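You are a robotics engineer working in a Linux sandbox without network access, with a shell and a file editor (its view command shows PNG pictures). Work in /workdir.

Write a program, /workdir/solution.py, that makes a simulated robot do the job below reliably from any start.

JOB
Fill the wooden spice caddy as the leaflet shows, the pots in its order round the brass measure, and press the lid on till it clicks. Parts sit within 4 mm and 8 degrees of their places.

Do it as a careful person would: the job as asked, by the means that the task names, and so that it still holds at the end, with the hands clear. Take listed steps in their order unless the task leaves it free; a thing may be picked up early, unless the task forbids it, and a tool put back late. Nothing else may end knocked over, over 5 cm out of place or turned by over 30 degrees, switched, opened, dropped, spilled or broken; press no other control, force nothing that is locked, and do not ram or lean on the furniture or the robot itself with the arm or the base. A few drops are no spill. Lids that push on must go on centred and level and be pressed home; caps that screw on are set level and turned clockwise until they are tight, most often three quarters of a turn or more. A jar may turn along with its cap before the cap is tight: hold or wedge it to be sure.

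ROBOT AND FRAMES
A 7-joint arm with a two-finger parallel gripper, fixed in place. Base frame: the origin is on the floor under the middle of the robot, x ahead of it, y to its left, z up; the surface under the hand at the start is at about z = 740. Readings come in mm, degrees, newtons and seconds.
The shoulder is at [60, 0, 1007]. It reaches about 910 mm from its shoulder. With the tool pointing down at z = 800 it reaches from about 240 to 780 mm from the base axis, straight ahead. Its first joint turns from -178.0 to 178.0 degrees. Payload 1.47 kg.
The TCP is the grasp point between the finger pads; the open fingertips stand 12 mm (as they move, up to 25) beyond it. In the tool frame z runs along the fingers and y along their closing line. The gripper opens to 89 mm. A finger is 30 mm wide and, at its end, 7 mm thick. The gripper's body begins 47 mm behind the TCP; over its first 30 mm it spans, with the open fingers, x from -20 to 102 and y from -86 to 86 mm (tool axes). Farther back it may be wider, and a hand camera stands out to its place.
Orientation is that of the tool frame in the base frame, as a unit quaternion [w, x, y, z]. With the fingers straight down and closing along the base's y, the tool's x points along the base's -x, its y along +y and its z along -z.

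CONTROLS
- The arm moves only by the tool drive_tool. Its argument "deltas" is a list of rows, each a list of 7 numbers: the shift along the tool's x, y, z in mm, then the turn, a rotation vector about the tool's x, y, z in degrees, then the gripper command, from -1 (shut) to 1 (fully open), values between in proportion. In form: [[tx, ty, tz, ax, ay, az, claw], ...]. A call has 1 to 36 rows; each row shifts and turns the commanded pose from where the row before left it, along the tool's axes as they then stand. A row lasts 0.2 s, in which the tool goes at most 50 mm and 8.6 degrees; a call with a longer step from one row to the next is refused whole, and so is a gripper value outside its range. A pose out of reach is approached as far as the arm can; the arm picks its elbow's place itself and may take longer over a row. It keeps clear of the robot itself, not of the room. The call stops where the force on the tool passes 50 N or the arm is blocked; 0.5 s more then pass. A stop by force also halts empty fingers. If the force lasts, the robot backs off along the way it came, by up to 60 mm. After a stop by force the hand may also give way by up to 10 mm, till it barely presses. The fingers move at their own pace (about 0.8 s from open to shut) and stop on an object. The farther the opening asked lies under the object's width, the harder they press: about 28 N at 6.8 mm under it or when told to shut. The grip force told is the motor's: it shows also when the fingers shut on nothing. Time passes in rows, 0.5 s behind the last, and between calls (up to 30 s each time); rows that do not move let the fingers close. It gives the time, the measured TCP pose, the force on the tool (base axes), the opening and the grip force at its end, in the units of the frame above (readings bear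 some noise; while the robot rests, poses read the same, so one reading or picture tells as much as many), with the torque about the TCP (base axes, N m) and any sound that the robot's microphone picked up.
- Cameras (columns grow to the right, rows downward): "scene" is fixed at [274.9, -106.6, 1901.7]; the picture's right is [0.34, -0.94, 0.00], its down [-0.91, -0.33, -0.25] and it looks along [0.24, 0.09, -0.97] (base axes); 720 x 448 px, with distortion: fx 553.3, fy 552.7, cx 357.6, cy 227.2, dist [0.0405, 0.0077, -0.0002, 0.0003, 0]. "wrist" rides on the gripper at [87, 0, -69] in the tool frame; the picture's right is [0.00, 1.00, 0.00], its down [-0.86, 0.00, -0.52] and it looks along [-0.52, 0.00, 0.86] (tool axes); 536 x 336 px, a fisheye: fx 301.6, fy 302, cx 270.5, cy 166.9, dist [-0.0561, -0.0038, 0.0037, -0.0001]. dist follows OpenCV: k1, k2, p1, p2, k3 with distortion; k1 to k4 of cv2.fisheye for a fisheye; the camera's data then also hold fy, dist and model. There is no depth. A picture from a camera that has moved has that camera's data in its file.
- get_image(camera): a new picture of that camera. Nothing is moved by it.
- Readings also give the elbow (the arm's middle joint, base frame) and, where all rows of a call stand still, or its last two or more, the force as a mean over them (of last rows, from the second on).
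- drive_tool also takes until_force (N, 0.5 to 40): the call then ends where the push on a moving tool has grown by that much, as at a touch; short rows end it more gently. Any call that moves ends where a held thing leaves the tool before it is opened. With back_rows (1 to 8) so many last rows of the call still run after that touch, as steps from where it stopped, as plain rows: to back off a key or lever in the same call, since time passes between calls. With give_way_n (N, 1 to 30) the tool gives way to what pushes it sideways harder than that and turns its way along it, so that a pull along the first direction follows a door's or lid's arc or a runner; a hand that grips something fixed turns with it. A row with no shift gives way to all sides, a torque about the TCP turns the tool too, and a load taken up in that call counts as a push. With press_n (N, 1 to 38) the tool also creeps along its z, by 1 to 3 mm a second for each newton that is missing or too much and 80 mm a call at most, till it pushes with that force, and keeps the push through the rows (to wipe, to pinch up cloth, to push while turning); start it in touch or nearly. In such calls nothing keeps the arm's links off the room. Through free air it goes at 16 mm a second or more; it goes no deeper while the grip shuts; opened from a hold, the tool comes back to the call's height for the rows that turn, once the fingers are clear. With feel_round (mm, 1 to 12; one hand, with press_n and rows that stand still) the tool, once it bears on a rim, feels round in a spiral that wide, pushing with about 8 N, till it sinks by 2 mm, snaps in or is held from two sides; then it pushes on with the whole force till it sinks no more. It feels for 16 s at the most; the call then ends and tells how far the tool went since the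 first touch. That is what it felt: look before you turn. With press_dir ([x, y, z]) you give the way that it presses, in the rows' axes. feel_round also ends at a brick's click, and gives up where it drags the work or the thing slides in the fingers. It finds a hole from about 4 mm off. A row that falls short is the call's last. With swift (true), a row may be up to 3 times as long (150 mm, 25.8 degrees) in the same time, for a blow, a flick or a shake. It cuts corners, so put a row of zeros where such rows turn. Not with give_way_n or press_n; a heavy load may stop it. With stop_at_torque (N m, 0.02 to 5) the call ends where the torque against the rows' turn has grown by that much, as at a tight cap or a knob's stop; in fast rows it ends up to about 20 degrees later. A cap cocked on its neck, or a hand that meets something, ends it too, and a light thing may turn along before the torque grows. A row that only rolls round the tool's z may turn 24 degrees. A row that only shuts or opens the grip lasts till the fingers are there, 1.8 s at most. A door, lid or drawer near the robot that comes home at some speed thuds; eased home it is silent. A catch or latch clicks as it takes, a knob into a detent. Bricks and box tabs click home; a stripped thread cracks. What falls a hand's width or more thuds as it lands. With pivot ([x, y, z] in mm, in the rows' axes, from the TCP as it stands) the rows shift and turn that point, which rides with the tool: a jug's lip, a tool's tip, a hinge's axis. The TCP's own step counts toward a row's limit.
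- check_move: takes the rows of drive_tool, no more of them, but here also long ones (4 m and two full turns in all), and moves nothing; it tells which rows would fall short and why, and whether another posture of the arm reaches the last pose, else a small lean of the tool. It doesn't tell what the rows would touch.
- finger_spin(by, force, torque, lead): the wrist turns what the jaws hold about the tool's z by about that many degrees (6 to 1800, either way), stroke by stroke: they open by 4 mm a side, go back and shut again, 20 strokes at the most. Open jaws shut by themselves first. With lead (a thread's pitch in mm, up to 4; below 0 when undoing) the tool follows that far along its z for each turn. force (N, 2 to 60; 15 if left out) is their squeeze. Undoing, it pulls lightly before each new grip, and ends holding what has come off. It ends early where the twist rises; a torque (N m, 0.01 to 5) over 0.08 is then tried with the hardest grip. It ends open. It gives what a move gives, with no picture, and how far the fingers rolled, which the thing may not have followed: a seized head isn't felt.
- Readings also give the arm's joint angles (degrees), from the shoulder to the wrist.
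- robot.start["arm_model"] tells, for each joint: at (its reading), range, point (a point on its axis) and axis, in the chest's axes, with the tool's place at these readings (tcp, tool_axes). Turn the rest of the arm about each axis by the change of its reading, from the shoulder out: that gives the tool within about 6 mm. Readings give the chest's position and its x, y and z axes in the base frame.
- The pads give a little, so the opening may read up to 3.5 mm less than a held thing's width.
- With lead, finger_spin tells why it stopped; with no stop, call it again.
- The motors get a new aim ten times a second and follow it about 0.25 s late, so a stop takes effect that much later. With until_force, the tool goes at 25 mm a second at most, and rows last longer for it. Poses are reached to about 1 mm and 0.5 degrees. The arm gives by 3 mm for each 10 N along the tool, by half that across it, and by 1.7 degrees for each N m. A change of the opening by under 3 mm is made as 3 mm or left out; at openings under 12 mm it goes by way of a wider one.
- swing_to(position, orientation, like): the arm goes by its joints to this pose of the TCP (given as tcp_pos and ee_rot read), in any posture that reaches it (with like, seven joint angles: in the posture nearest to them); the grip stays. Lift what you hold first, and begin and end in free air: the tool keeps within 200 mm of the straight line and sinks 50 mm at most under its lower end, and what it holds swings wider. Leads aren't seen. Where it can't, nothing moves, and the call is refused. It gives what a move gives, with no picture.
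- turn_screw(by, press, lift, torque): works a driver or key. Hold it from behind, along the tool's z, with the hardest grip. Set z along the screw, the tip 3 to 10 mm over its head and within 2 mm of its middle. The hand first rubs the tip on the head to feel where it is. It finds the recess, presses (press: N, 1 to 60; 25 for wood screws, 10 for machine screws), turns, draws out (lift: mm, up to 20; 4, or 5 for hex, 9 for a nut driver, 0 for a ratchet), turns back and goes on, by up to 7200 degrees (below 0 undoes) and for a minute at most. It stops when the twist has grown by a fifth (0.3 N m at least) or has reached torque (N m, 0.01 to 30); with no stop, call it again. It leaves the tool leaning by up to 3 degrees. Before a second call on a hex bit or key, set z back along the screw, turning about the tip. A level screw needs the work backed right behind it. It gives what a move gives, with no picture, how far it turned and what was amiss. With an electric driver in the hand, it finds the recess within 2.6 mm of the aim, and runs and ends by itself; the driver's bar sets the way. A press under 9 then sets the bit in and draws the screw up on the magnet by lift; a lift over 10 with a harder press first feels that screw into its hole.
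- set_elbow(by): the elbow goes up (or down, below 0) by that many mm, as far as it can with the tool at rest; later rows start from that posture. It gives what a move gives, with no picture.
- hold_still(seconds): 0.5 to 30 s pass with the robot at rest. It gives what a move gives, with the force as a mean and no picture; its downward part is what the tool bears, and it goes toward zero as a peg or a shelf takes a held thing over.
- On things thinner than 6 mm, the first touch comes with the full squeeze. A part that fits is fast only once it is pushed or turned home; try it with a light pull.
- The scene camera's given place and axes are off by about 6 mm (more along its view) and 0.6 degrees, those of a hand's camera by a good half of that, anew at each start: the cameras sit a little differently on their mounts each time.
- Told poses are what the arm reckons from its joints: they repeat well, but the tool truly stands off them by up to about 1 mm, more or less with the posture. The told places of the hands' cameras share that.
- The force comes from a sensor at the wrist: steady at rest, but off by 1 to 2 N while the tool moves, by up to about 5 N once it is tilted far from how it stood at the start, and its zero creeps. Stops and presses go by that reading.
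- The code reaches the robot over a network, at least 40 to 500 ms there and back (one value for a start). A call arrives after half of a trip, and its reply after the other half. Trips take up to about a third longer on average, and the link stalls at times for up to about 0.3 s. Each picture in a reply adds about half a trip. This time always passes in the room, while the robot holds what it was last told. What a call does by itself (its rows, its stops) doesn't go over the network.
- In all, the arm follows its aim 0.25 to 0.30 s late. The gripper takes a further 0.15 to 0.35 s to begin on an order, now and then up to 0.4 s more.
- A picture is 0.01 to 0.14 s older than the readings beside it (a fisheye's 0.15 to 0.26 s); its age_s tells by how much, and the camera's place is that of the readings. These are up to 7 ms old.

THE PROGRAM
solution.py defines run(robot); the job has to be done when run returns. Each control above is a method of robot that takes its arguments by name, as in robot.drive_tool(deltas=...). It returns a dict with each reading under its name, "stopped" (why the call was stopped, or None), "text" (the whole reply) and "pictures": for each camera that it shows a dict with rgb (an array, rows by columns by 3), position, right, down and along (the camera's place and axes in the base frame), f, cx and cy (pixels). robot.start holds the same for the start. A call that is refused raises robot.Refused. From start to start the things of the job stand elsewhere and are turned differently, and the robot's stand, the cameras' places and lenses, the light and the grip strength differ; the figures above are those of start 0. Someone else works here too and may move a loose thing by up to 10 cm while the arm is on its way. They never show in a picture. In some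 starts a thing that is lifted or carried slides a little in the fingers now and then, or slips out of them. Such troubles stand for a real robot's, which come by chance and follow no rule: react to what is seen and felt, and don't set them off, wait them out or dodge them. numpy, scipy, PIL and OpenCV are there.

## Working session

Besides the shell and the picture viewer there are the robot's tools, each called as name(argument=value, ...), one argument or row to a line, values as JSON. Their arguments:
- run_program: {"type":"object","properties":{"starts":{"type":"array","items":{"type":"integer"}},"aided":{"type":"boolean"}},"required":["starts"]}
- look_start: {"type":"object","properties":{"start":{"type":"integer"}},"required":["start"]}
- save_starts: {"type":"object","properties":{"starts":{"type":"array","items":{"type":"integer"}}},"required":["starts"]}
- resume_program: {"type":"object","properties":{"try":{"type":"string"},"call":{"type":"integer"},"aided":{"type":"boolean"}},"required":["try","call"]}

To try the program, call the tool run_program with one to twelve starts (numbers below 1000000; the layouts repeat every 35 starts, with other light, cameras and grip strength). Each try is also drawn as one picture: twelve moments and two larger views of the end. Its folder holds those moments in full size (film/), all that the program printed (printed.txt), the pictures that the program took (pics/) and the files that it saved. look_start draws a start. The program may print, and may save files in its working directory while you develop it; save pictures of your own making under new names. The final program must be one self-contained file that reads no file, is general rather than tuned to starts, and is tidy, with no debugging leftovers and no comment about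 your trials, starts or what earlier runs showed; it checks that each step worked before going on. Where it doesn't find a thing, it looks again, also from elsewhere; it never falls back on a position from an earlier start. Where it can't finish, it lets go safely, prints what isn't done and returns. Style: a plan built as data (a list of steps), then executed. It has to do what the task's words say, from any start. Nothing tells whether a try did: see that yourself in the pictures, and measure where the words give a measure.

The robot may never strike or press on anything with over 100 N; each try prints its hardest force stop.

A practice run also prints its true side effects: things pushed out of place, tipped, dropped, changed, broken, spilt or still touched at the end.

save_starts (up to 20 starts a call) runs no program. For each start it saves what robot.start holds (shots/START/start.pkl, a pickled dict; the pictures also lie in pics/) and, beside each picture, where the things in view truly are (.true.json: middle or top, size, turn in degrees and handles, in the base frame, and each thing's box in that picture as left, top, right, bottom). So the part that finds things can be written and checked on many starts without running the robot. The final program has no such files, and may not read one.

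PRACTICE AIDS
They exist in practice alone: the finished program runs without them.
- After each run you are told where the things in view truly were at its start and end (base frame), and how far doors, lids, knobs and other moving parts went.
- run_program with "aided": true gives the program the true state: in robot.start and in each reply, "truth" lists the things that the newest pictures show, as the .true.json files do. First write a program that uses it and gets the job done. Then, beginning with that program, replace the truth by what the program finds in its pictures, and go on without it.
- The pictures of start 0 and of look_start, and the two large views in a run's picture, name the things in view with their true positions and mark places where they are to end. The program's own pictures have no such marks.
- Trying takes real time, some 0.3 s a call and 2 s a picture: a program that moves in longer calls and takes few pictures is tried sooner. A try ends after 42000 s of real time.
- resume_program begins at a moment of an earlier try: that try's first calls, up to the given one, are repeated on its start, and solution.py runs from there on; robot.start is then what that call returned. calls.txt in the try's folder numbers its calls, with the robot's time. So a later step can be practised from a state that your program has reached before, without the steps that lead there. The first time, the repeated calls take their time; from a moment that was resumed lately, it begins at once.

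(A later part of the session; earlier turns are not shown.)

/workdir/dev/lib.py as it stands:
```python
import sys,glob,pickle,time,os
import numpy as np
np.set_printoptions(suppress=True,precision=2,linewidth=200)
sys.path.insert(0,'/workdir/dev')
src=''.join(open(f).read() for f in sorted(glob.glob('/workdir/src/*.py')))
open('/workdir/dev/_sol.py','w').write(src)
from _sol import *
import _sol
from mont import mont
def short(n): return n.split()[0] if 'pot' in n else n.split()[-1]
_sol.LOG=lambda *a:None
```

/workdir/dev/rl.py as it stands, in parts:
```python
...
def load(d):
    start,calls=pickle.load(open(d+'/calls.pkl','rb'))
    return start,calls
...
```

```bash
cd /workdir; cat src/c_arm.py src/d_plan.py
```

```text
# ---------------------------------------------------------------- poses and room for the hand

@dataclass(frozen=True)
class Pose:
    """A TCP place; yaw is the direction of the camera's side, and tilt swings the fingers toward it."""
    place: np.ndarray
    yaw: float
    tilt: float = 0.0

    @property
    def axes(self):
        return turn("z", self.yaw) @ turn("y", -self.tilt) @ np.diag([1.0, -1.0, -1.0])

    def shifted(self, shift):
        return replace(self, place=self.place + shift)

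    def at_height(self, z):
        return replace(self, place=at_height(self.place, z))

    def toward(self, other, share):
        return Pose(*(a + (b - a) * share for a, b in
                      zip((self.place, self.yaw, self.tilt), (other.place, other.yaw, other.tilt))))

    @property
    def slack(self):
        """How much of the arm's length is to spare in this pose."""
        fingers = self.axes[:, 2]
        arm = self.place - HAND_LENGTH * fingers - SHOULDER
        along = arm @ fingers
        return ARM_LENGTH - np.hypot(along, np.linalg.norm(arm - along * fingers) - WRIST_OFFSET)


def viewpoint(target, distance, yaw, tilt):
    """The pose from which the camera has a target in the middle of its picture."""
    axes = Pose(target, yaw, tilt).axes
    return Pose(target - axes @ (CAMERA_PLACE + distance * turn("y", -CAMERA_LEAN)[:, 2]), yaw, tilt)


def overview(place, distance):
    """A pose from which the camera looks down on a place on the table, or as near it as is easy."""
    reach = apart(place, SHOULDER)
    target = at_height(SHOULDER + np.clip(reach, 300, 760) * heading(bearing(place)), TABLE)
    return viewpoint(target, distance, bearing(place) / 2, np.interp(reach, (320, 520, 760), (12, CAMERA_LEAN, 42)))


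@lru_cache
def hand_points(opening):
    points = []
    for index, box in enumerate(hand_boxes(opening)):
        step = 6 if index < 8 else 15
        points += product(*[np.linspace(low, high, int((high - low) / step) + 2) for low, high in box])
    return np.array(points)


def clearance(points, posts, leaflets):
    """The least gap between some points and the table, upright cylinders and leaflets."""
    gaps = [points[:, 2] - TABLE]
    for top, radius in posts:
        beside, above = np.hypot(*(points[:, :2] - top[:2]).T) - radius, points[:, 2] - top[2]
        gaps.append(np.where((beside > 0) & (above > 0), np.hypot(beside, above), np.maximum(beside, above)))
    for foot, angle in leaflets:
        back, side, up = ((points - foot) @ turn("z", angle)).T
        before = up * np.sin(np.radians(LEAFLET_LEAN)) - back * np.cos(np.radians(LEAFLET_LEAN))
        outside = [before, abs(side) - LEAFLET_WIDTH / 2, up - LEAFLET_HEIGHT, back - LEAFLET_DEPTH]
        gaps.append(np.max(outside, axis=0) - 5.0)
    return float(np.min(gaps))


# ---------------------------------------------------------------- the arm

class Setback(Exception):
    """A step did not work as planned; it may be tried again."""


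class Arm:
    """Moves the tool between poses.

    The controls take steps from the pose last commanded, which is not reported. `pose` is where
    the tool is meant to be, and `told` (place, axes) the best guess of the commanded pose.
    """

    def __init__(self, robot):
        self.robot, self.state = robot, robot.start
        self.opening, self.sounds = FULL_OPENING, []
        self.adopt()

    @property
    def place(self):
        return np.array(self.state["tcp_pos"], float)

    @property
    def axes(self):
        return Rotation.from_quat(np.roll(self.state["ee_rot"], -1)).as_matrix()

    @property
    def width(self):
        return self.state["gripper_width"]

    def call(self, control, **arguments):
        try:
            reply = getattr(self.robot, control)(**arguments)
        except self.robot.Refused as refusal:
            raise Setback(f"the robot refused a call ({refusal})") from refusal
        if reply.get("heard"):
            self.sounds.append(reply["heard"])
        if "tcp_pos" in reply:
            self.state = reply
        return reply

    def drive(self, steps, **options):
        claw = 2 * self.opening / FULL_OPENING - 1
        return self.call("drive_tool", deltas=[[*map(float, step), claw] for step in steps], **options)["stopped"]

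    def adopt(self):
        """Take the measured pose as the meant and the commanded one."""
        yaw = np.degrees(np.arctan2(self.axes[0, 1], -self.axes[1, 1]))
        yaw = bearing(self.place) + (yaw - bearing(self.place) + 180) % 360 - 180
        tilt = np.degrees(np.arctan2(self.axes[:, 2] @ heading(yaw), -self.axes[2, 2]))
        self.pose, self.told = Pose(self.place, yaw, tilt), (self.place, self.axes)

    def arrive(self, goal):
        """Compare the measured pose with a goal and learn from the gap; tells if it is small."""
        shift = self.place - goal.place
        twist = Rotation.from_matrix(self.axes @ goal.axes.T).as_rotvec(degrees=True)
        there = np.linalg.norm(shift) < 2.5 and np.linalg.norm(twist) < 1.0
        share = 0.4 if there else 1.0
        self.pose, self.told = goal, (goal.place + share * shift, spin(share * twist) @ goal.axes)
        return there

    def swing(self, goal):
        """Go to a pose in free air by the joints, ending with the elbow up."""
        quaternion = np.roll(Rotation.from_matrix(goal.axes).as_quat(), 1)
        like = [bearing(goal.place), 20, 0, 90, 0, 70, bearing(goal.place) - goal.yaw]
        self.call("swing_to", position=goal.place.tolist(), orientation=quaternion.tolist(),
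                  like=[float(angle) for angle in like])
        if not self.arrive(goal):
            self.adopt()
            self.move(goal)

    def steps(self, goal, speed):
        """Rows that ease to a goal at up to `speed` mm a row, and a last one that stands still."""
        place, axes = self.told
        start = replace(self.pose, place=place)
        error = Rotation.from_matrix(axes @ start.axes.T).as_rotvec(degrees=True)
        swing = np.hypot(goal.yaw - start.yaw, goal.tilt - start.tilt) + np.linalg.norm(error)
        count = int(1.5 * max(np.linalg.norm(goal.place - place) / speed, swing / 8.4)) + 1
        shares = np.linspace(0, 1, count + 1)
        path = [(start.toward(goal, share).place, spin((1 - share) * error) @ start.toward(goal, share).axes)
                for share in shares ** 2 * (3 - 2 * shares)]
        return [np.r_[(b[0] - a[0]) @ a[1], Rotation.from_matrix(a[1].T @ b[1]).as_rotvec(degrees=True)]
                for a, b in zip(path, path[1:])] + [np.zeros(6)]

    def move(self, goal, speed=48):
        """Go to a pose through free air."""
        for options in ({}, {"until_force": 12}, {"until_force": 12}):
            steps = self.steps(goal, speed)
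            for first in range(0, len(steps), 36):
                stopped = self.drive(steps[first:first + 36], **options)
                if stopped:
                    self.adopt()
                    raise Setback(f"a move was {stopped.split(';')[0]}")
            if self.arrive(goal):
                return
        self.adopt()
        raise Setback("a pose was not reached")

    def feel_way(self, rise, force):
        """Go slowly up, or down, till something resists; tells whether something did."""
        goal = self.pose.shifted(rise * UP)
        count = min(int(abs(rise) / 3) + 1, 36)
        stopped = self.drive([np.r_[rise / count * UP @ self.told[1], 0, 0, 0]] * count, until_force=force)
        self.pose = goal.at_height(self.place[2]) if stopped else goal
        self.told = (at_height(self.told[0], self.place[2] if stopped else self.told[0][2] + rise), self.told[1])
        return bool(stopped)

    def press(self, force, **options):
        """Push straight down with a force."""
        self.drive([np.zeros(6)] * 8, press_n=force, press_dir=(-UP @ self.pose.axes).tolist(), **options)
        self.pose, self.told = replace(self.pose, place=self.place), (self.place, self.axes)

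    def grip(self, opening):
        self.opening = opening
        self.drive([np.zeros(6)])


# ---------------------------------------------------------------- what stands where, and how to take it

ROOM = Grid((620.0, -100.0), 400, 750, 2.0)
CARRY_HEIGHT = TABLE + CADDY_HEIGHT - HOLE_DEPTH + POT.height + 16
LOOK_RISE = 70.0
PAD_BITE = 9.0
PICK_PLAY, PLACE_PLAY = 8.0, 3.0


@dataclass(frozen=True)
class Grasp:
    """How a part is taken: the tool's tilt, how far under its top, and the yaws at both ends."""
    tilt: float
    drop: float
    pick_yaw: float = 0.0
    place_yaw: float = 0.0

    def pose(self, shape, top, yaw):
        fingers = Pose(top, yaw, self.tilt).axes[:, 2]
        reach = fingertip(2 * shape.grip_radius) - PAD_BITE
        return Pose(top - self.drop * UP - reach * fingers, yaw, self.tilt)


class Table:
    """What has been seen on the table."""

    def __init__(self):
        self.caddy, self.leaflets, self.bare = None, [], None
        self.loose = {}
        self.seated = []

    def standing(self, name, place):
        """The top of a part that stands on the table, as high as the camera measures it."""
        return at_height(place, self.caddy.top[2] - CADDY_HEIGHT + SHAPES[name].height)

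    def open_ground(self, grid):
        """The cells of a grid where loose parts may stand."""
        clear = grid.beyond(self.caddy.top, CADDY_RADIUS + 10) & ~grid.beyond(self.caddy.top, 680)
        for foot, angle in self.leaflets:
            back, side, _ = np.moveaxis((grid.points - foot) @ turn("z", angle), -1, 0)
            clear &= (back < 0) | (abs(side) > LEAFLET_WIDTH / 2)
        return clear

    def notice(self, views, grid):
        """Note the loose parts that some views show on a grid; returns their names."""
        def within_range(name):
            return clear & ~grid.beyond(self.loose[name], MOVED_AT_MOST) if name in self.loose else clear

        clear, found = self.open_ground(grid), {}
        if "lid" not in self.seated:
            found["lid"] = find_lid(views, grid, within_range("lid") & grid.beyond(self.caddy.top, 200))
            if found["lid"] is not None:
                clear &= grid.beyond(found["lid"], LID_RADIUS + 10)
        pots = find_pots(views, grid, clear, {name: self.loose.get(name) for name in RING if name not in self.seated})
        for top in pots.values():
            clear &= grid.beyond(top, 30)
        if "measure" not in self.seated:
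            found["measure"] = find_measure(views, grid, within_range("measure"))
        found = {name: self.standing(name, top) for name, top in {**found, **pots}.items() if top is not None}
        self.loose.update(found)
        return list(found)

    def posts(self, without=()):
        """The things on the table as upright cylinders: (middle of the top, radius)."""
        tops = {**self.loose, **{name: self.caddy.seat(name) for name in self.seated}}
        posts = [(top, SHAPES[name].grip_radius) for name, top in tops.items() if name not in without]
        if "lid" in tops and "lid" not in without:
            posts.append((tops["lid"] - (LID.height - LID_WALL) * UP, LID_RADIUS))
        return posts + [(self.caddy.top, CADDY_RADIUS)]

    def strain(self, name, pose, play, without=()):
        """How tight a pose at a part is for the arm's reach and the fingers' room; inf if too tight."""
        slack = min(pose.slack, pose.shifted(LOOK_RISE * UP).slack)
        if slack < 3:
            return np.inf
        points = pose.place + hand_points(2 * (SHAPES[name].grip_radius + play)) @ pose.axes.T
        room = clearance(points, self.posts((name, *without)), self.leaflets)
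        return 3 * max(0, 8 - room) + max(0, 16 - slack) if room > 1.5 else np.inf

    def best_yaw(self, name, grasp, top, play, without):
        """The least strain, and its yaw, with which the hand gets to a part's top."""
        best = (np.inf, None)
        for offset in sorted(np.arange(-130.0, 131.0, 5.0), key=abs):
            if abs(offset) / 30 < best[0]:
                pose = grasp.pose(SHAPES[name], top, bearing(top) + offset)
                cost = abs(offset) / 30 + self.strain(name, pose, play, without)
                best = min(best, (cost, pose.yaw), key=lambda option: option[0])
        return best

    def plan_grasp(self, name, goal, most_tilt, without=()):
        """The easiest grasp that takes a loose part to a goal, or None."""
        best = (np.inf, None)
        for tilt, drop in product(np.arange(0.0, most_tilt + 1, 5), (9.0, 4.0)):
            grasp, cost = Grasp(tilt, drop), tilt / 2 + 9.0 - drop
            for top, play, end in ((self.loose[name], PICK_PLAY, "pick_yaw"), (goal, PLACE_PLAY, "place_yaw")):
                if cost < best[0]:
                    strain, yaw = self.best_yaw(name, grasp, top, play, without)
                    grasp, cost = replace(grasp, **{end: yaw}), cost + strain
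            best = min(best, (cost, grasp), key=lambda option: option[0])
        return best[1]

    def free_spot(self, name, near, least=0.0):
        """The top of a part if it stood on bare table within easy reach, at least so far from a place."""
        def distance(place):
            return np.linalg.norm(ROOM.points[..., :2] - place[:2], axis=-1)

        radius = SHAPES[name].radius
        bare = np.where(distance(self.loose[name]) < radius + 40, 1.0, self.bare) if name in self.loose else self.bare
        gap = np.minimum(np.min([distance(top) - size for top, size in self.posts((name,))], axis=0) - radius, 60)
        free = ((ROOM.mean(bare, 0, radius + 25) > 0.85) & (gap > 12) & (distance(near) >= least)
                & (distance(SHOULDER) > 330) & (distance(SHOULDER) < 660))
        for place, _ in ROOM.peaks(np.where(free, 8 * gap - distance(near), -np.inf), -np.inf, 1, 1):
            return self.standing(name, place)
        raise Setback(f"there is no free spot for the {name}")
```

```bash
cd /workdir; cat src/e_job.py
```

```text
# ---------------------------------------------------------------- doing the job

@dataclass(frozen=True)
class Hold:
    """A part in the fingers: its top in the tool frame, and the tool's tilt at which it is upright."""
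    name: str
    top: np.ndarray
    tilt: float

    def pose(self, top, yaw):
        """The tool's pose in which the part is upright with its top at a place."""
        return Pose(top - Pose(top, yaw, self.tilt).axes @ self.top, yaw, self.tilt)


class Job:
    def __init__(self, robot):
        self.arm, self.camera, self.table = Arm(robot), Camera(), Table()
        self.hold = None
        self.last_seen = {}

    # ------------------------------------------------------------ getting about

    def go(self, goal, speed=48):
        """Move to a pose, by a way nearer the robot if the straight one grazes a leaflet."""
        points = hand_points(FULL_OPENING)[::5]

        def room(pose):
            body = pose.place + points @ pose.axes.T
            if self.hold:
                top, shape = pose.place + pose.axes @ self.hold.top, SHAPES[self.hold.name]
                body = np.concatenate([body, cylinder(top, shape.radius, top[2] - shape.height)])
            return min(clearance(body, [], self.table.leaflets), pose.slack + 10)

        start = self.arm.pose
        rooms = [room(start.toward(goal, share)) for share in np.linspace(0, 1, 15)]
        if min(rooms) < min(15, rooms[0], rooms[-1]) - 1:
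            for pose in (start, goal):
                self.arm.move(pose.shifted([np.clip(420 - pose.place[0], -100, 0), 0, 0]), speed)
        self.arm.move(goal, speed)

    def travel(self, goal):
        """Bring the open hand to a pose, staying above the things on the table."""
        arm = self.arm
        if arm.pose.place[2] < TABLE + 110:
            arm.move(arm.pose.at_height(TABLE + 120), 20)
        if arm.opening < FULL_OPENING:
            arm.grip(FULL_OPENING)
        if abs(arm.state["joint angles"][0] - bearing(arm.place)) > 40:
            ready = Pose(at_height(SHOULDER + 520 * heading(bearing(arm.place)), 1020), bearing(arm.place), 10.0)
            self.go(ready)
            arm.swing(ready)
        self.go(goal)

    # ------------------------------------------------------------ looking

    def look(self, pose=None):
        if pose is not None:
            self.travel(pose)
        return View(self.arm.call("get_image", camera="wrist")["pictures"]["wrist"], self.camera, self.arm.width)

    def look_round(self, side):
        """Views of the table to both sides of a line ahead."""
        return [self.look(overview((x, side + y), 460))
                for x, y in ((680, 290), (420, 230), (380, -50), (580, -230))]

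    def survey(self):
        """Find the caddy, calibrate the camera on it, and find everything else."""
        table = self.table
        self.arm.swing(overview((620, 0), 520))
        views = [self.look()]
        rough = find_caddy(views, ROOM)
        for place in ((500, -300), (500, 300), (420, 0)):
            if rough is None:
                views.append(self.look(overview(place, 460)))
                rough = find_caddy(views, ROOM)
        if rough is None:
            raise Setback("the caddy was not found")
        views += self.look_round(rough.top[1])
        near = [self.look(viewpoint(rough.top, distance, bearing(rough.top) + yaw, tilt))
                for distance, yaw, tilt in ((330, 0, 25), (180, -80, 0), (190, 0, 15), (220, 80, 0))]
        caddy, mount, support = calibrate(near + views[-2:], rough)
        LOG('calib', caddy, mount, support)
        if support < 0.7:
            raise Setback("the caddy's holes could not be measured")
        table.caddy, self.camera.mount = caddy, mount
        views = [View(view.lens, self.camera, FULL_OPENING) for view in views + near[:1]]
        table.leaflets = find_leaflets(views, ROOM)
        table.bare = ROOM.share(views, TABLE, is_table)
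        table.notice(views, ROOM)
        LOG('loose', table.loose, table.leaflets)

    def search(self, name):
        """Look for a part where it was last seen, and then over the whole table."""
        table = self.table
        place = self.last_seen.get(name, table.caddy.top)
        views = [self.look(overview(place + shift, 330)) for shift in ((-60, 60, 0), (-60, -60, 0))]
        if name not in table.notice(views, Grid(place, 250, 250, 2.0)):
            views += self.look_round(table.caddy.top[1])
            if name not in table.notice(views, ROOM):
                raise Setback(f"the {name} was not found")
        LOG('found', name, table.loose[name])

    def forget(self, name, place):
        self.table.loose.pop(name, None)
        self.last_seen[name] = place

    def check_caddy(self, view):
        """Update the caddy's place from a near view; tells whether it is still about there."""
        caddy, support = fit_caddy(view, self.table.caddy, self.table.seated)
        LOG('caddy', caddy.top - self.table.caddy.top, caddy.angle - self.table.caddy.angle, support)
        if support > 0.5:
            self.table.caddy = caddy
        return support > 0.5

    def follow_caddy(self):
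        """Find the caddy again after it has been moved."""
        table = self.table
        old = table.caddy
        views = [self.look(overview(old.top + shift, 380)) for shift in ((-60, 60, 0), (-60, -60, 0))]
        rough = find_caddy(views, Grid(old.top, 300, 300, 2.0), old.angle, table.seated)
        if rough is not None:
            table.caddy = Caddy(at_height(rough.top, old.top[2]), rough.angle)
            if self.check_caddy(self.look(viewpoint(rough.top, 220, bearing(rough.top), 10))):
                return
        table.caddy = old
        raise Setback("the caddy was not found again")

    # ------------------------------------------------------------ handling

    def pick(self, name, grasp):
        """Take a loose part, after a near look at it and its neighbours."""
        shape, arm, table = SHAPES[name], self.arm, self.table
        expected = table.loose[name]
        view = self.look(grasp.pose(shape, expected, grasp.pick_yaw).shifted(LOOK_RISE * UP))
        half = MOVED_AT_MOST + shape.radius
        seen = name in table.notice([view], Grid(expected, half, half, 2.0 if shape is LID else 1.0))
        top, support = fit_standing(view, shape, table.loose[name])
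        LOG('spot', name, seen, expected, top, support)
        if support < (0.4 if seen else 0.6):
            self.forget(name, expected)
            raise Setback(f"the {name} is not where it was seen")
        table.loose[name] = top
        pose = grasp.pose(shape, top, grasp.pick_yaw)
        if apart(top, expected) > 12 or table.strain(name, pose, PICK_PLAY) == np.inf:
            raise Setback(f"the {name} stands differently than planned for")
        arm.opening = 2 * (shape.grip_radius + PICK_PLAY)
        arm.move(pose.shifted(45 * UP))
        if arm.feel_way(-45, 6):
            raise Setback(f"the fingers met something on the way to the {name}")
        arm.grip(0.0)
        view = self.look()
        top, support = fit_standing(view, shape, top)
        LOG('gripped', name, arm.width, top, support)
        if not self.gripping(name) or support < 0.35:
            arm.grip(2 * (shape.grip_radius + PICK_PLAY))
            raise Setback(f"the fingers missed the {name}")
        misfit = spice_misfit(view, top) if shape is POT else None
        LOG('spice', name, misfit)
        if misfit and misfit[name] > min(misfit.values()) + 2:
            arm.grip(2 * (shape.grip_radius + PICK_PLAY))
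            self.forget(name, top)
            table.loose[min(misfit, key=misfit.get)] = top
            raise Setback(f"this is not the {name}")
        self.hold = Hold(name, (top - view.tcp) @ view.tool_axes, grasp.tilt)
        self.forget(name, top)

    def gripping(self, name):
        return abs(self.arm.width - 2 * SHAPES[name].grip_radius + 0.5) < 3

    def carry(self, top, yaw):
        """Lift the held part over all others and bring it above a place."""
        hover = self.hold.pose(at_height(top, CARRY_HEIGHT + SHAPES[self.hold.name].height), yaw)
        if self.arm.pose.place[2] < hover.place[2] - 3:
            self.arm.move(self.arm.pose.at_height(hover.place[2]), 20)
        self.go(hover, 35)

    def check_hold(self):
        """Measure how the part sits in the fingers now; returns the view, with the part masked out."""
        hold, shape, view = self.hold, SHAPES[self.hold.name], self.look()
        expected, lean = view.tcp + view.tool_axes @ hold.top, hold.tilt - self.arm.pose.tilt
        top, lean, support = fit_held(view, shape, expected, -lean)
        LOG('held', hold.name, (top - expected) @ view.tool_axes, lean, support)
        if support < 0.4 or not self.gripping(hold.name):
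            raise Setback(f"the {hold.name} has slipped")
        tilt = self.arm.pose.tilt - lean
        if np.linalg.norm(top - expected) > 1.5 or abs(tilt - hold.tilt) > 1.5:
            self.hold = Hold(hold.name, (top - view.tcp) @ view.tool_axes, tilt)
        view.hide(cylinder(top, shape.grip_radius + 1, top[2] - (30 if shape is LID else shape.height)))
        return view

    def release(self):
        arm, shape = self.arm, SHAPES[self.hold.name]
        arm.grip(2 * (shape.grip_radius + PLACE_PLAY))
        self.hold = None
        arm.move(arm.pose.shifted(LOOK_RISE * UP), 20)
        arm.grip(FULL_OPENING)

    def put_down(self, top, yaw):
        """Stand the held part on the table."""
        name, arm = self.hold.name, self.arm
        self.carry(top, yaw)
        down = self.hold.pose(top, yaw)
        arm.feel_way(down.place[2] - arm.pose.place[2] - 6, 4)
        LOG('down', name, arm.place - down.place)
        if arm.place[2] > down.place[2] + 20 or not self.gripping(name):
            raise Setback(f"the {name} did not come down on the table")
        self.release()
        self.table.loose[name] = top

    def shift(self, name, away=0.0):
        """Stand a loose part on a free spot within easy reach, after any neighbour that is in the way."""
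        table = self.table
        goal = table.free_spot(name, table.loose[name], away)
        grasp = table.plan_grasp(name, goal, 65)
        LOG('shift', name, goal, grasp)
        if grasp is not None:
            self.pick(name, grasp)
            self.put_down(goal, grasp.place_yaw)
            return
        for other in sorted(table.loose, key=lambda other: apart(table.loose[other], table.loose[name]))[1:4]:
            if not away and table.plan_grasp(name, goal, 65, (other,)):
                self.shift(other, 100.0)
                return
        raise Setback(f"the {name} can't be reached")

    def take(self, name):
        """Pick a part up so that it can be seated; returns the yaw for seating it."""
        table = self.table
        if name not in table.loose:
            self.search(name)
        for most_tilt in (20, 30, 30, 30):
            grasp = table.plan_grasp(name, table.caddy.seat(name), most_tilt)
            LOG('grasp', name, grasp)
            if grasp is not None:
                self.pick(name, grasp)
                return grasp.place_yaw
            self.shift(name)
        raise Setback(f"no grasp takes the {name} to its place")

    def insert(self, yaw):
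        """Lower the held part into its seat, giving way to the chamfer; tells whether it is home."""
        name, arm = self.hold.name, self.arm
        overlap = SHAPES[name].overlap
        home = self.hold.pose(self.table.caddy.seat(name), yaw)

        def gap():
            return arm.place[2] - home.place[2]

        arm.move(home.shifted((overlap + 8) * UP), 15)
        arm.feel_way(-overlap - 12, 4)
        LOG('insert', name, arm.place - home.place)
        for _ in range(2):
            if gap() > 1.8 and self.gripping(name):
                arm.press(8, give_way_n=1.0)
                LOG('eased', arm.place - home.place)
        return gap() < 2.5 and self.gripping(name)

    # ------------------------------------------------------------ the steps

    def seat(self, name):
        """Put a part in its place in or on the caddy."""
        table = self.table
        if name in table.seated:
            return
        yaw = self.take(name)
        self.arm.sounds.clear()
        for _ in range(3):
            self.carry(table.caddy.seat(name), yaw)
            if not self.check_caddy(self.check_hold()):
                self.put_aside()
                self.follow_caddy()
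                raise Setback("the caddy has been moved")
            if self.insert(yaw) or self.clicked:
                break
        else:
            raise Setback(f"the {name} does not go home")
        self.release()
        seat = table.caddy.seat(name)
        top, support = fit_standing(self.look(), SHAPES[name], seat)
        LOG('after', name, top - seat, support)
        if support < 0.4 or apart(top, seat) > 3.5:
            self.forget(name, seat)
            raise Setback(f"the {name} is not in its place")
        table.seated.append(name)

    @property
    def clicked(self):
        return any(word in sound for sound in self.arm.sounds for word in ("snap", "click"))

    def press_lid(self):
        """Press on the knob with the shut fingertips till the lid clicks."""
        arm = self.arm
        home = Pose(self.table.caddy.seat("lid") + fingertip(0.0) * UP, arm.pose.yaw)
        self.travel(home.shifted(45 * UP))
        arm.grip(0.0)
        arm.move(home.shifted(15 * UP))
        arm.feel_way(-22, 4)
        for force in (20, 30, 38):
            arm.press(force, give_way_n=3.0)
            LOG('press', force, arm.place - home.place, arm.state['wrist_force'])
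            if self.clicked:
                break
        gap = arm.place[2] - home.place[2]
        arm.move(home.shifted(60 * UP), 20)
        if not self.clicked or gap > 3.5:
            raise Setback("the lid did not click home")

    def withdraw(self):
        self.look(overview(self.table.caddy.top - (80, 0, 0), 380))

    # ------------------------------------------------------------ after a setback

    def put_aside(self):
        spot = self.table.free_spot(self.hold.name, self.arm.place)
        self.put_down(spot, bearing(spot))

    def recover(self):
        """Empty the hand, noting where a part that has left it may be."""
        if self.hold is None:
            return
        if self.gripping(self.hold.name):
            self.put_aside()
        else:
            self.forget(self.hold.name, self.arm.place)
            self.hold = None
            self.arm.call("hold_still", seconds=2.0)


# ---------------------------------------------------------------- the plan

PLAN = [
    ("find the caddy and its parts", Job.survey, ()),
    ("stand the brass measure in the middle", Job.seat, ("measure",)),
    *[(f"seat the {name} pot", Job.seat, (name,))
      for name in ("beige", "black", "green", "white", "brown", "red", "yellow")],
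    ("set the lid on", Job.seat, ("lid",)),
    ("press the lid till it clicks", Job.press_lid, ()),
    ("take the hand away", Job.withdraw, ()),
]
ATTEMPTS = 6


def run(robot):
    job = Job(robot)
    for index, (words, action, arguments) in enumerate(PLAN):
        for _ in range(ATTEMPTS):
            try:
                job.recover()
                action(job, *arguments)
                break
            except Setback as setback:
                print(f"{words}: {setback}")
                LOG('SETBACK', words, setback)
        else:
            print("Not done:", "; ".join(step[0] for step in PLAN[index:]))
            return
```

```bash
cd /workdir; ls runs | tail -30; cat dev/rl.py dev/hook.py dev/pv.py dev/cs.py dev/rep.py dev/build.py dev/exp.py dev/ds.py
```

```text
006_start30
007_start1
007_start10
007_start11
007_start15
007_start16
007_start19
007_start21
007_start25
007_start3
007_start31
007_start7
007_start9
008_start0
009_start0
010_start0
011_start0
012_start0
013_start12
013_start2
013_start4
013_start5
013_start6
013_start8
014_start1
014_start15
014_start16
014_start2
014_start22
014_start8
from lib import *
def load(d):
    start,calls=pickle.load(open(d+'/calls.pkl','rb'))
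    return start,calls
def truth_of(start,calls,upto=None):
    T={}
    for r in [start]+[c[2] for c in calls[:upto]]:
        for t in r.get('truth',[]) or []:
            if 'docker' not in t['name']: T[short(t['name'])]=t
    return T
def mount_of(d):
    import re
    for l in open(d+('/log.txt' if os.path.exists(d+'/log.txt') else '/printed.txt')):
        if ' calib ' in l:
            m=re.findall(r'\[([^\]]*)\]',l)[-1]; return np.array([float(x) for x in m.split()])
def camera_of(d):
    start,calls=load(d); cam=Camera()
    first=[c for c in calls if c[0]=='get_image'][0]
    View(first[2]['pictures']['wrist'],cam,89); cam.mount=mount_of(d); return cam
def view_at(calls,cam,n):
    "n is the 1-based call number of a get_image"
    assert calls[n-1][0]=='get_image',calls[n-1][0]
    w=[c[2]['gripper_width'] for c in calls[:n] if 'gripper_width' in c[2]][-1]
    return View(calls[n-1][2]['pictures']['wrist'],cam,w)
def draw(view,outlines,scale=4,box=None,cols=((0,255,0),(0,0,255),(255,0,0),(0,255,255))):
    im=cv2.resize(view.lens['rgb'][...,::-1].copy(),None,fx=scale,fy=scale,interpolation=cv2.INTER_CUBIC)
    allp=[]
    for o,c in zip(outlines,cols*5):
        px=(view.pixels(o[:,0] if o.ndim==3 else o)+0.5)*scale-0.5; allp.append(px)
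        for p in px: cv2.circle(im,(int(round(p[0])),int(round(p[1]))),1,c,-1)
    if box:
        m=np.concatenate(allp).mean(0).astype(int); im=cv2.copyMakeBorder(im,box,box,box,box,0); im=im[m[1]:m[1]+2*box,m[0]:m[0]+2*box]
    return im


import pickle as _pickle, traceback as _tb
np.set_printoptions(suppress=True, precision=2, linewidth=400, legacy='1.25')
_calls = []; _log = []
def _fmt(x):
    if isinstance(x, (float, np.floating)): return '%.2f' % x
    if isinstance(x, (tuple, list)): return '(' + ' '.join(map(_fmt, x)) + ')'
    if isinstance(x, dict): return '{' + ' '.join(k + ':' + _fmt(v) for k, v in x.items()) + '}'
    if hasattr(x, '__dataclass_fields__'): return _fmt([getattr(x, k) for k in x.__dataclass_fields__])
    return str(x)
def LOG(*a):
    _log.append('#%d ' % len(_calls) + ' '.join(map(_fmt, a)))
class _Proxy:
    def __init__(s, r): s._r = r; s.start = r.start; s.Refused = r.Refused
    def __getattr__(s, n):
        def f(**k):
            try: r = getattr(s._r, n)(**k)
            except s._r.Refused as e:
                _calls.append((n, k, {'refused': str(e)})); LOG('REFUSED', n, e); raise
            _calls.append((n, k, r))
            if r.get('stopped') and 'changed by as much' not in r['stopped']: LOG('STOP', r['stopped'])
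            if r.get('heard'): LOG('HEARD', r['heard'])
            return r
        return f
_run = run
def run(robot):
    try: _run(_Proxy(robot))
    except Exception: _tb.print_exc(file=__import__('sys').stdout); LOG('CRASH', _tb.format_exc())
    finally:
        _pickle.dump((robot.start, _calls), open('calls.pkl', 'wb')); open('log.txt', 'w').write('\n'.join(_log) + '\n')
from rl import *
# pv.py out cols scale run:call run:call ...
ims=[]; cache={}
for a in sys.argv[4:]:
    d,ns=a.split(':'); d=glob.glob('/workdir/runs/'+d)[0]
    if d not in cache: cache[d]=load(d)
    for n in ns.split(','):
        r=cache[d][1][int(n)-1][2]; im=list(r['pictures'].values())[0]['rgb'][...,::-1].copy()
        im=cv2.resize(im,None,fx=float(sys.argv[3]),fy=float(sys.argv[3]),interpolation=cv2.INTER_CUBIC)
        cv2.putText(im,d.split('/')[-1]+':'+n,(5,18),0,0.55,(0,255,255),1); ims.append(im)
cv2.imwrite(sys.argv[1],mont(ims,int(sys.argv[2])))
from rl import *
d=sys.argv[1]; start,calls=load(d); 
rng=[int(a) for a in sys.argv[2:]]
for a,b in zip(rng[::2],rng[1::2]):
  for n in range(a,b+1):
    name,k,r=calls[n-1]
    if name=='get_image':
        T={short(t['name']):(t['centre'],t.get('yaw'),t.get('tilt')) for t in r.get('truth',[]) if 'docker' not in t['name']}
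        print(n,'image',{k:v[0] for k,v in T.items()} if os.environ.get('T') else ''); continue
    o={a:b for a,b in k.items() if a!='deltas'}
    print(n,name,len(k.get('deltas',[])),o,'t',r.get('t'),r.get('tcp_pos'),'F',r.get('wrist_force'),r.get('mean force'),'M',r.get('moment'),'w',r.get('gripper_width'),r.get('stopped'),r.get('heard',''))
import sys,glob,re
# short report of a run's logs
for d in sorted(glob.glob('/workdir/runs/'+sys.argv[1]+'*'),key=lambda d:int(d.split('start')[1])):
    L=open(d+'/log.txt').read().splitlines(); print('==',d.split('/')[-1],L[-1].split()[0])
    for l in L:
        w=l.split(); nums=[float(x) for x in re.findall(r'-?\d+\.\d*',l)]
        k=w[1] if len(w)>1 and l.startswith('#') else 'other'
        show=k in('STOP','SETBACK','REFUSED','CRASH','other','found','shift','felt','fallen','right')
        if k=='HEARD' and w[2]!='snap': show=True
        if k=='held' and (max(map(abs,nums[:4]))>1.5 or nums[-1]<0.5): show=True
        if k=='caddy' and (max(map(abs,nums[:4]))>1.2 or nums[-1]<0.6): show=True
        if k=='after' and (max(map(abs,nums[:2]))>2 or nums[-1]<0.55): show=True
        if k=='spot' and (w[3]=='False' or nums[-1]<0.55): show=True
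        if k=='gripped' and nums[-1]<0.5: show=True
        if k=='calib' and nums[-1]<0.85: show=True
        if k=='eased' and nums[2]>2: show=True
        if k=='down' and abs(nums[2])>2.5: show=True
        if k=='press' and (w[2]!='20' or nums[2]>2): show=True
        if show: print('  ',re.sub(r'\s+',' ',l)[:170])
    print('   eased',sum(' eased ' in l for l in L),'of',sum(' insert ' in l for l in L),'snap',[l.split()[0] for l in L if 'HEARD snap' in l])
import sys,glob,re
src=''.join(open(f).read() for f in sorted(glob.glob('/workdir/src/*.py')))
if 'dev' in sys.argv: src+=open('/workdir/dev/hook.py').read()
else: src=''.join(l for l in src.splitlines(True) if not l.strip().startswith('LOG('))
open('/workdir/solution.py','w').write(src)
import sys,glob
src=''.join(open(f).read() for f in sorted(glob.glob('/workdir/src/*.py')))+open(sys.argv[1]).read()+open('/workdir/dev/hook.py').read()
open('/workdir/solution.py','w').write(src)
from rl import *
import re
def items(pattern):
    "yields dict(run,kind,name,n,view,truth top,tilt,caddy truth)"
    for d in sorted(glob.glob('/workdir/runs/'+pattern)):
        start,calls=load(d); cam=camera_of(d)
        log=open(d+('/log.txt' if os.path.exists(d+'/log.txt') else '/printed.txt')).read().splitlines()
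        cz=[float(re.findall(r'\[([^\]]*)\]',l)[0].replace(',',' ').split()[2]) for l in log if ' calib ' in l][0]
        last=None
        for l in log:
            m=re.match(r'#(\d+) (spot|gripped|held|after) (\w*)',l)
            if not m: continue
            n,kind,name=int(m[1]),m[2],m[3] or last; last=name
            if calls[n-1][0]!='get_image': continue
            T={short(t['name']):t for t in calls[n-1][2].get('truth',[]) if 'docker' not in t['name']}
            if name not in T: continue
            t=T[name]
            yield dict(run=d.split('/')[-1],kind=kind,name=name,n=n,view=view_at(calls,cam,n),top=np.array(t['centre'])+SHAPES[name].height/2*UP,tilt=t['tilt'],T=T,dz=cz-774)
```

```bash
cd /workdir; cut -c1-220 runs/014_start22/log.txt | head -60; echo; grep -n "white" runs/014_start15/log.txt | cut -c1-220 | head -60
```

```text
#18 calib ([693.64 -97.23 773.84] 180.14) [-0.22 -0.99 -8.07 -0.24 -0.21  0.01] 0.97
#18 loose {lid:[ 624.   -420.    813.84] red:[546.    88.   781.84] black:[678.   110.   781.84] green:[908.   132.   781.84] yellow:[782.   180.   781.84] white:[590.   194.   781.84]} (([ 834. -148.  740.] 0.00) ([220.
#22 found measure [771.64 148.77 779.84]
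#22 grasp measure (15.00 4.00 71.81 -8.72)
#24 spot measure False [771.64 148.77 779.84] [776.02 145.2  779.84] 0.23
#24 SETBACK stand the brass measure in the middle the measure is not where it was seen
#38 SETBACK stand the brass measure in the middle the measure was not found
#54 SETBACK stand the brass measure in the middle the measure was not found
#70 SETBACK stand the brass measure in the middle the measure was not found
#86 SETBACK stand the brass measure in the middle the measure was not found
#102 SETBACK stand the brass measure in the middle the measure was not found

2:#20 loose {lid:[ 610.   -686.    813.51] measure:[ 330.   -460.    779.51] black:[ 410.   -364.    781.51] red:[588.   -48.   781.51] yellow:[ 434.   -148.    781.51] green:[ 818.   -118.    781.51] brown:[ 438.   -258
14:#41 spice beige {yellow:9.00 red:9.00 white:8.91 green:9.00 black:8.96 beige:0.81 brown:6.62}
22:#54 spice beige {yellow:9.00 red:9.00 white:8.96 green:9.00 black:8.86 beige:1.40 brown:5.34}
37:#84 spice black {yellow:9.00 red:9.00 white:8.70 green:9.00 black:0.40 beige:8.73 brown:8.96}
45:#99 spice green {yellow:9.00 red:9.00 white:9.00 green:4.05 black:9.00 beige:9.00 brown:9.00}
50:#110 grasp white (5.00 9.00 -12.44 -23.29)
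51:#112 spot white True [ 729.3  -147.7   781.53] [ 726.37 -148.13  781.53] 0.79
52:#116 gripped white 45.50 [ 726.53 -148.95  781.61] 0.84
53:#116 spice white {yellow:9.00 red:9.00 white:1.69 green:9.00 black:8.47 beige:7.23 brown:9.00}
55:#117 SETBACK seat the white pot a move was stopped in row 7: the held thing left the tool
56:#123 found white [ 665.8 -138.1  781.5]
57:#123 grasp white (5.00 9.00 -12.84 -23.29)
58:#125 spot white True [ 665.8 -138.1  781.5] [ 662.27 -139.93  781.48] 0.41
59:#129 gripped white 45.50 [ 660.47 -137.72  781.5 ] 0.41
60:#129 spice white {yellow:9.00 red:9.00 white:2.47 green:9.00 black:7.55 beige:7.34 brown:9.00}
61:#132 held white [-0.91  0.65  3.19] -8.75 0.44
63:#134 insert white [ 0.24 -0.48  7.09]
66:#140 held white [-6.75  0.29  3.09] 2.71 0.39
67:#140 SETBACK seat the white pot the white has slipped
68:#142 down white [ 0.02 -0.68 -1.71]
69:#145 grasp white (5.00 9.00 -49.32 -23.30)
70:#147 spot white True [ 488.   -498.    781.36] [ 489.83 -501.97  781.35] 0.36
71:#147 SETBACK seat the white pot the white is not where it was seen
72:#151 found white [ 490.   -508.    781.36]
73:#151 grasp white (5.00 9.00 -49.75 -23.30)
74:#153 spot white True [ 490.   -508.    781.36] [ 487.68 -504.57  781.35] 0.41
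75:#157 gripped white 45.50 [ 485.15 -503.78  781.31] 0.40
76:#157 spice white {yellow:9.00 red:9.00 white:1.51 green:9.00 black:8.20 beige:8.22 brown:9.00}
77:#160 held white [-1.84  0.19  6.8 ] -13.25 0.55
79:#162 insert white [ 0.31 -0.65  3.65]
82:#168 held white [-7.27 -0.14  2.97] 4.79 0.46
84:#170 insert white [-0.22 -0.37  1.03]
85:#174 after white [-0.17  1.16 -0.02] 0.34
86:#174 SETBACK seat the white pot the white is not in its place
87:#188 SETBACK seat the white pot the white was not found
88:#202 SETBACK seat the white pot the white was not found
```

```bash
cd /workdir/dev; python3 pv.py ../viz/a.png 3 1 014_start22:2,5,7,9,11,13,20,22 ; python3 cs.py ../runs/014_start22 1 22 | cut -c1-150; python3 - <<'E'
from rl import *
s,c=load('../runs/014_start15')
for n in (116,120,123,125,129,132,147,174):
    if c[n-1][0]=='get_image':
        print(n,[ (t['name'],t['centre'],t.get('tilt'),t.get('size')) for t in c[n-1][2]['truth'] if 'white' in t['name']])
E
```

```text
1 swing_to 0 {'position': [567.9779275946026, 0.0, 1154.538348522636], 'orientation': [0.0, 0.9590260231013772, 0.0, 0.2833179962768988], 'like': [0.0
2 image 
3 drive_tool 8 {} t 6.3 [605.6, 183.1, 1090.6] F [0.4, -0.7, 1.2] None M [0.07, 0.16, 0.07] w 88.7 None 
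4 image 
5 drive_tool 6 {} t 8.3 [461.1, 141.3, 1095.6] F [0.3, -0.5, 0.0] None M [0.07, 0.04, 0.03] w 88.7 None 
6 image 
7 drive_tool 11 {} t 11.3 [439.4, -159.6, 1093.6] F [0.1, -0.2, 0.1] None M [0.03, 0.02, 0.02] w 88.7 None 
8 image 
9 drive_tool 7 {} t 13.5 [516.7, -308.4, 1092.4] F [0.2, -1.1, 1.3] None M [0.15, 0.14, 0.09] w 88.7 None 
10 image 
11 drive_tool 10 {} t 16.4 [677.0, -93.5, 1002.6] F [0.2, -0.6, 0.5] None M [0.07, 0.07, 0.03] w 88.7 None 
12 image 
13 drive_tool 16 {} t 20.4 [692.9, -102.1, 859.2] F [-0.3, 0.1, -0.3] None M [-0.02, -0.05, 0.01] w 88.7 None 
14 image 
15 drive_tool 16 {} t 24.4 [678.9, -93.7, 867.5] F [0.0, -0.5, 0.1] None M [0.06, 0.01, 0.03] w 88.7 None 
16 image 
17 drive_tool 16 {} t 28.4 [699.9, -70.7, 892.8] F [-0.2, -0.2, -0.4] None M [0.03, -0.02, 0.01] w 88.7 None 
18 image 
19 drive_tool 16 {} t 37.9 [585.0, -35.4, 963.4] F [-0.1, -0.9, 0.9] None M [0.11, 0.05, 0.08] w 88.7 None 
20 image 
21 drive_tool 5 {} t 39.7 [581.4, -150.5, 963.0] F [0.2, -0.5, 1.2] None M [0.07, 0.13, 0.04] w 88.7 None 
22 image 
116 [('white salt pot', [727.0, -148.0, 761.0], 0, [46.0, 46.0, 42.0]), ('white studded wheel', [635.0, 80.0, 747.0], 0, [54.0, 54.0, 14.0]), ('white studded wheel', [555.0, 170.0, 747.0], 0, [54.0, 54.0, 14.0])]
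123 [('white salt pot', [664.0, -141.0, 763.0], 90, [46.0, 46.0, 42.0]), ('white studded wheel', [635.0, 80.0, 747.0], 0, [54.0, 54.0, 14.0])]
125 [('white salt pot', [664.0, -141.0, 763.0], 90, [46.0, 46.0, 42.0]), ('white studded wheel', [635.0, 80.0, 747.0], 0, [54.0, 54.0, 14.0])]
129 [('white salt pot', [664.0, -141.0, 763.0], 90, [46.0, 46.0, 42.0]), ('white studded wheel', [635.0, 80.0, 747.0], 0, [54.0, 54.0, 14.0]), ('white studded wheel', [555.0, 170.0, 747.0], 0, [54.0, 54.0, 14.0])]
132 [('white salt pot', [629.0, -451.0, 842.0], 90, [46.0, 46.0, 42.0])]
147 [('white salt pot', [490.0, -505.0, 763.0], 90, [46.0, 46.0, 42.0])]
174 [('white salt pot', [631.0, -449.0, 789.0], 116, [46.0, 46.0, 42.0])]Traceback (most recent call last):
  File "/workdir/dev/pv.py", line 8, in <module>
    r=cache[d][1][int(n)-1][2]; im=list(r['pictures'].values())[0]['rgb'][...,::-1].copy()
                                   ~~~~~~~~~~~~~~~~~~~~~~~~~~~~^^^
IndexError: list index out of range
```

```bash
cd /workdir/dev; python3 pv.py ../viz/a.png 3 1 014_start22:2,4,6,8,10,12,20,22 ; python3 pv.py ../viz/b.png 2 1.5 014_start15:123,125,129,132
```

```text
(no output)
```

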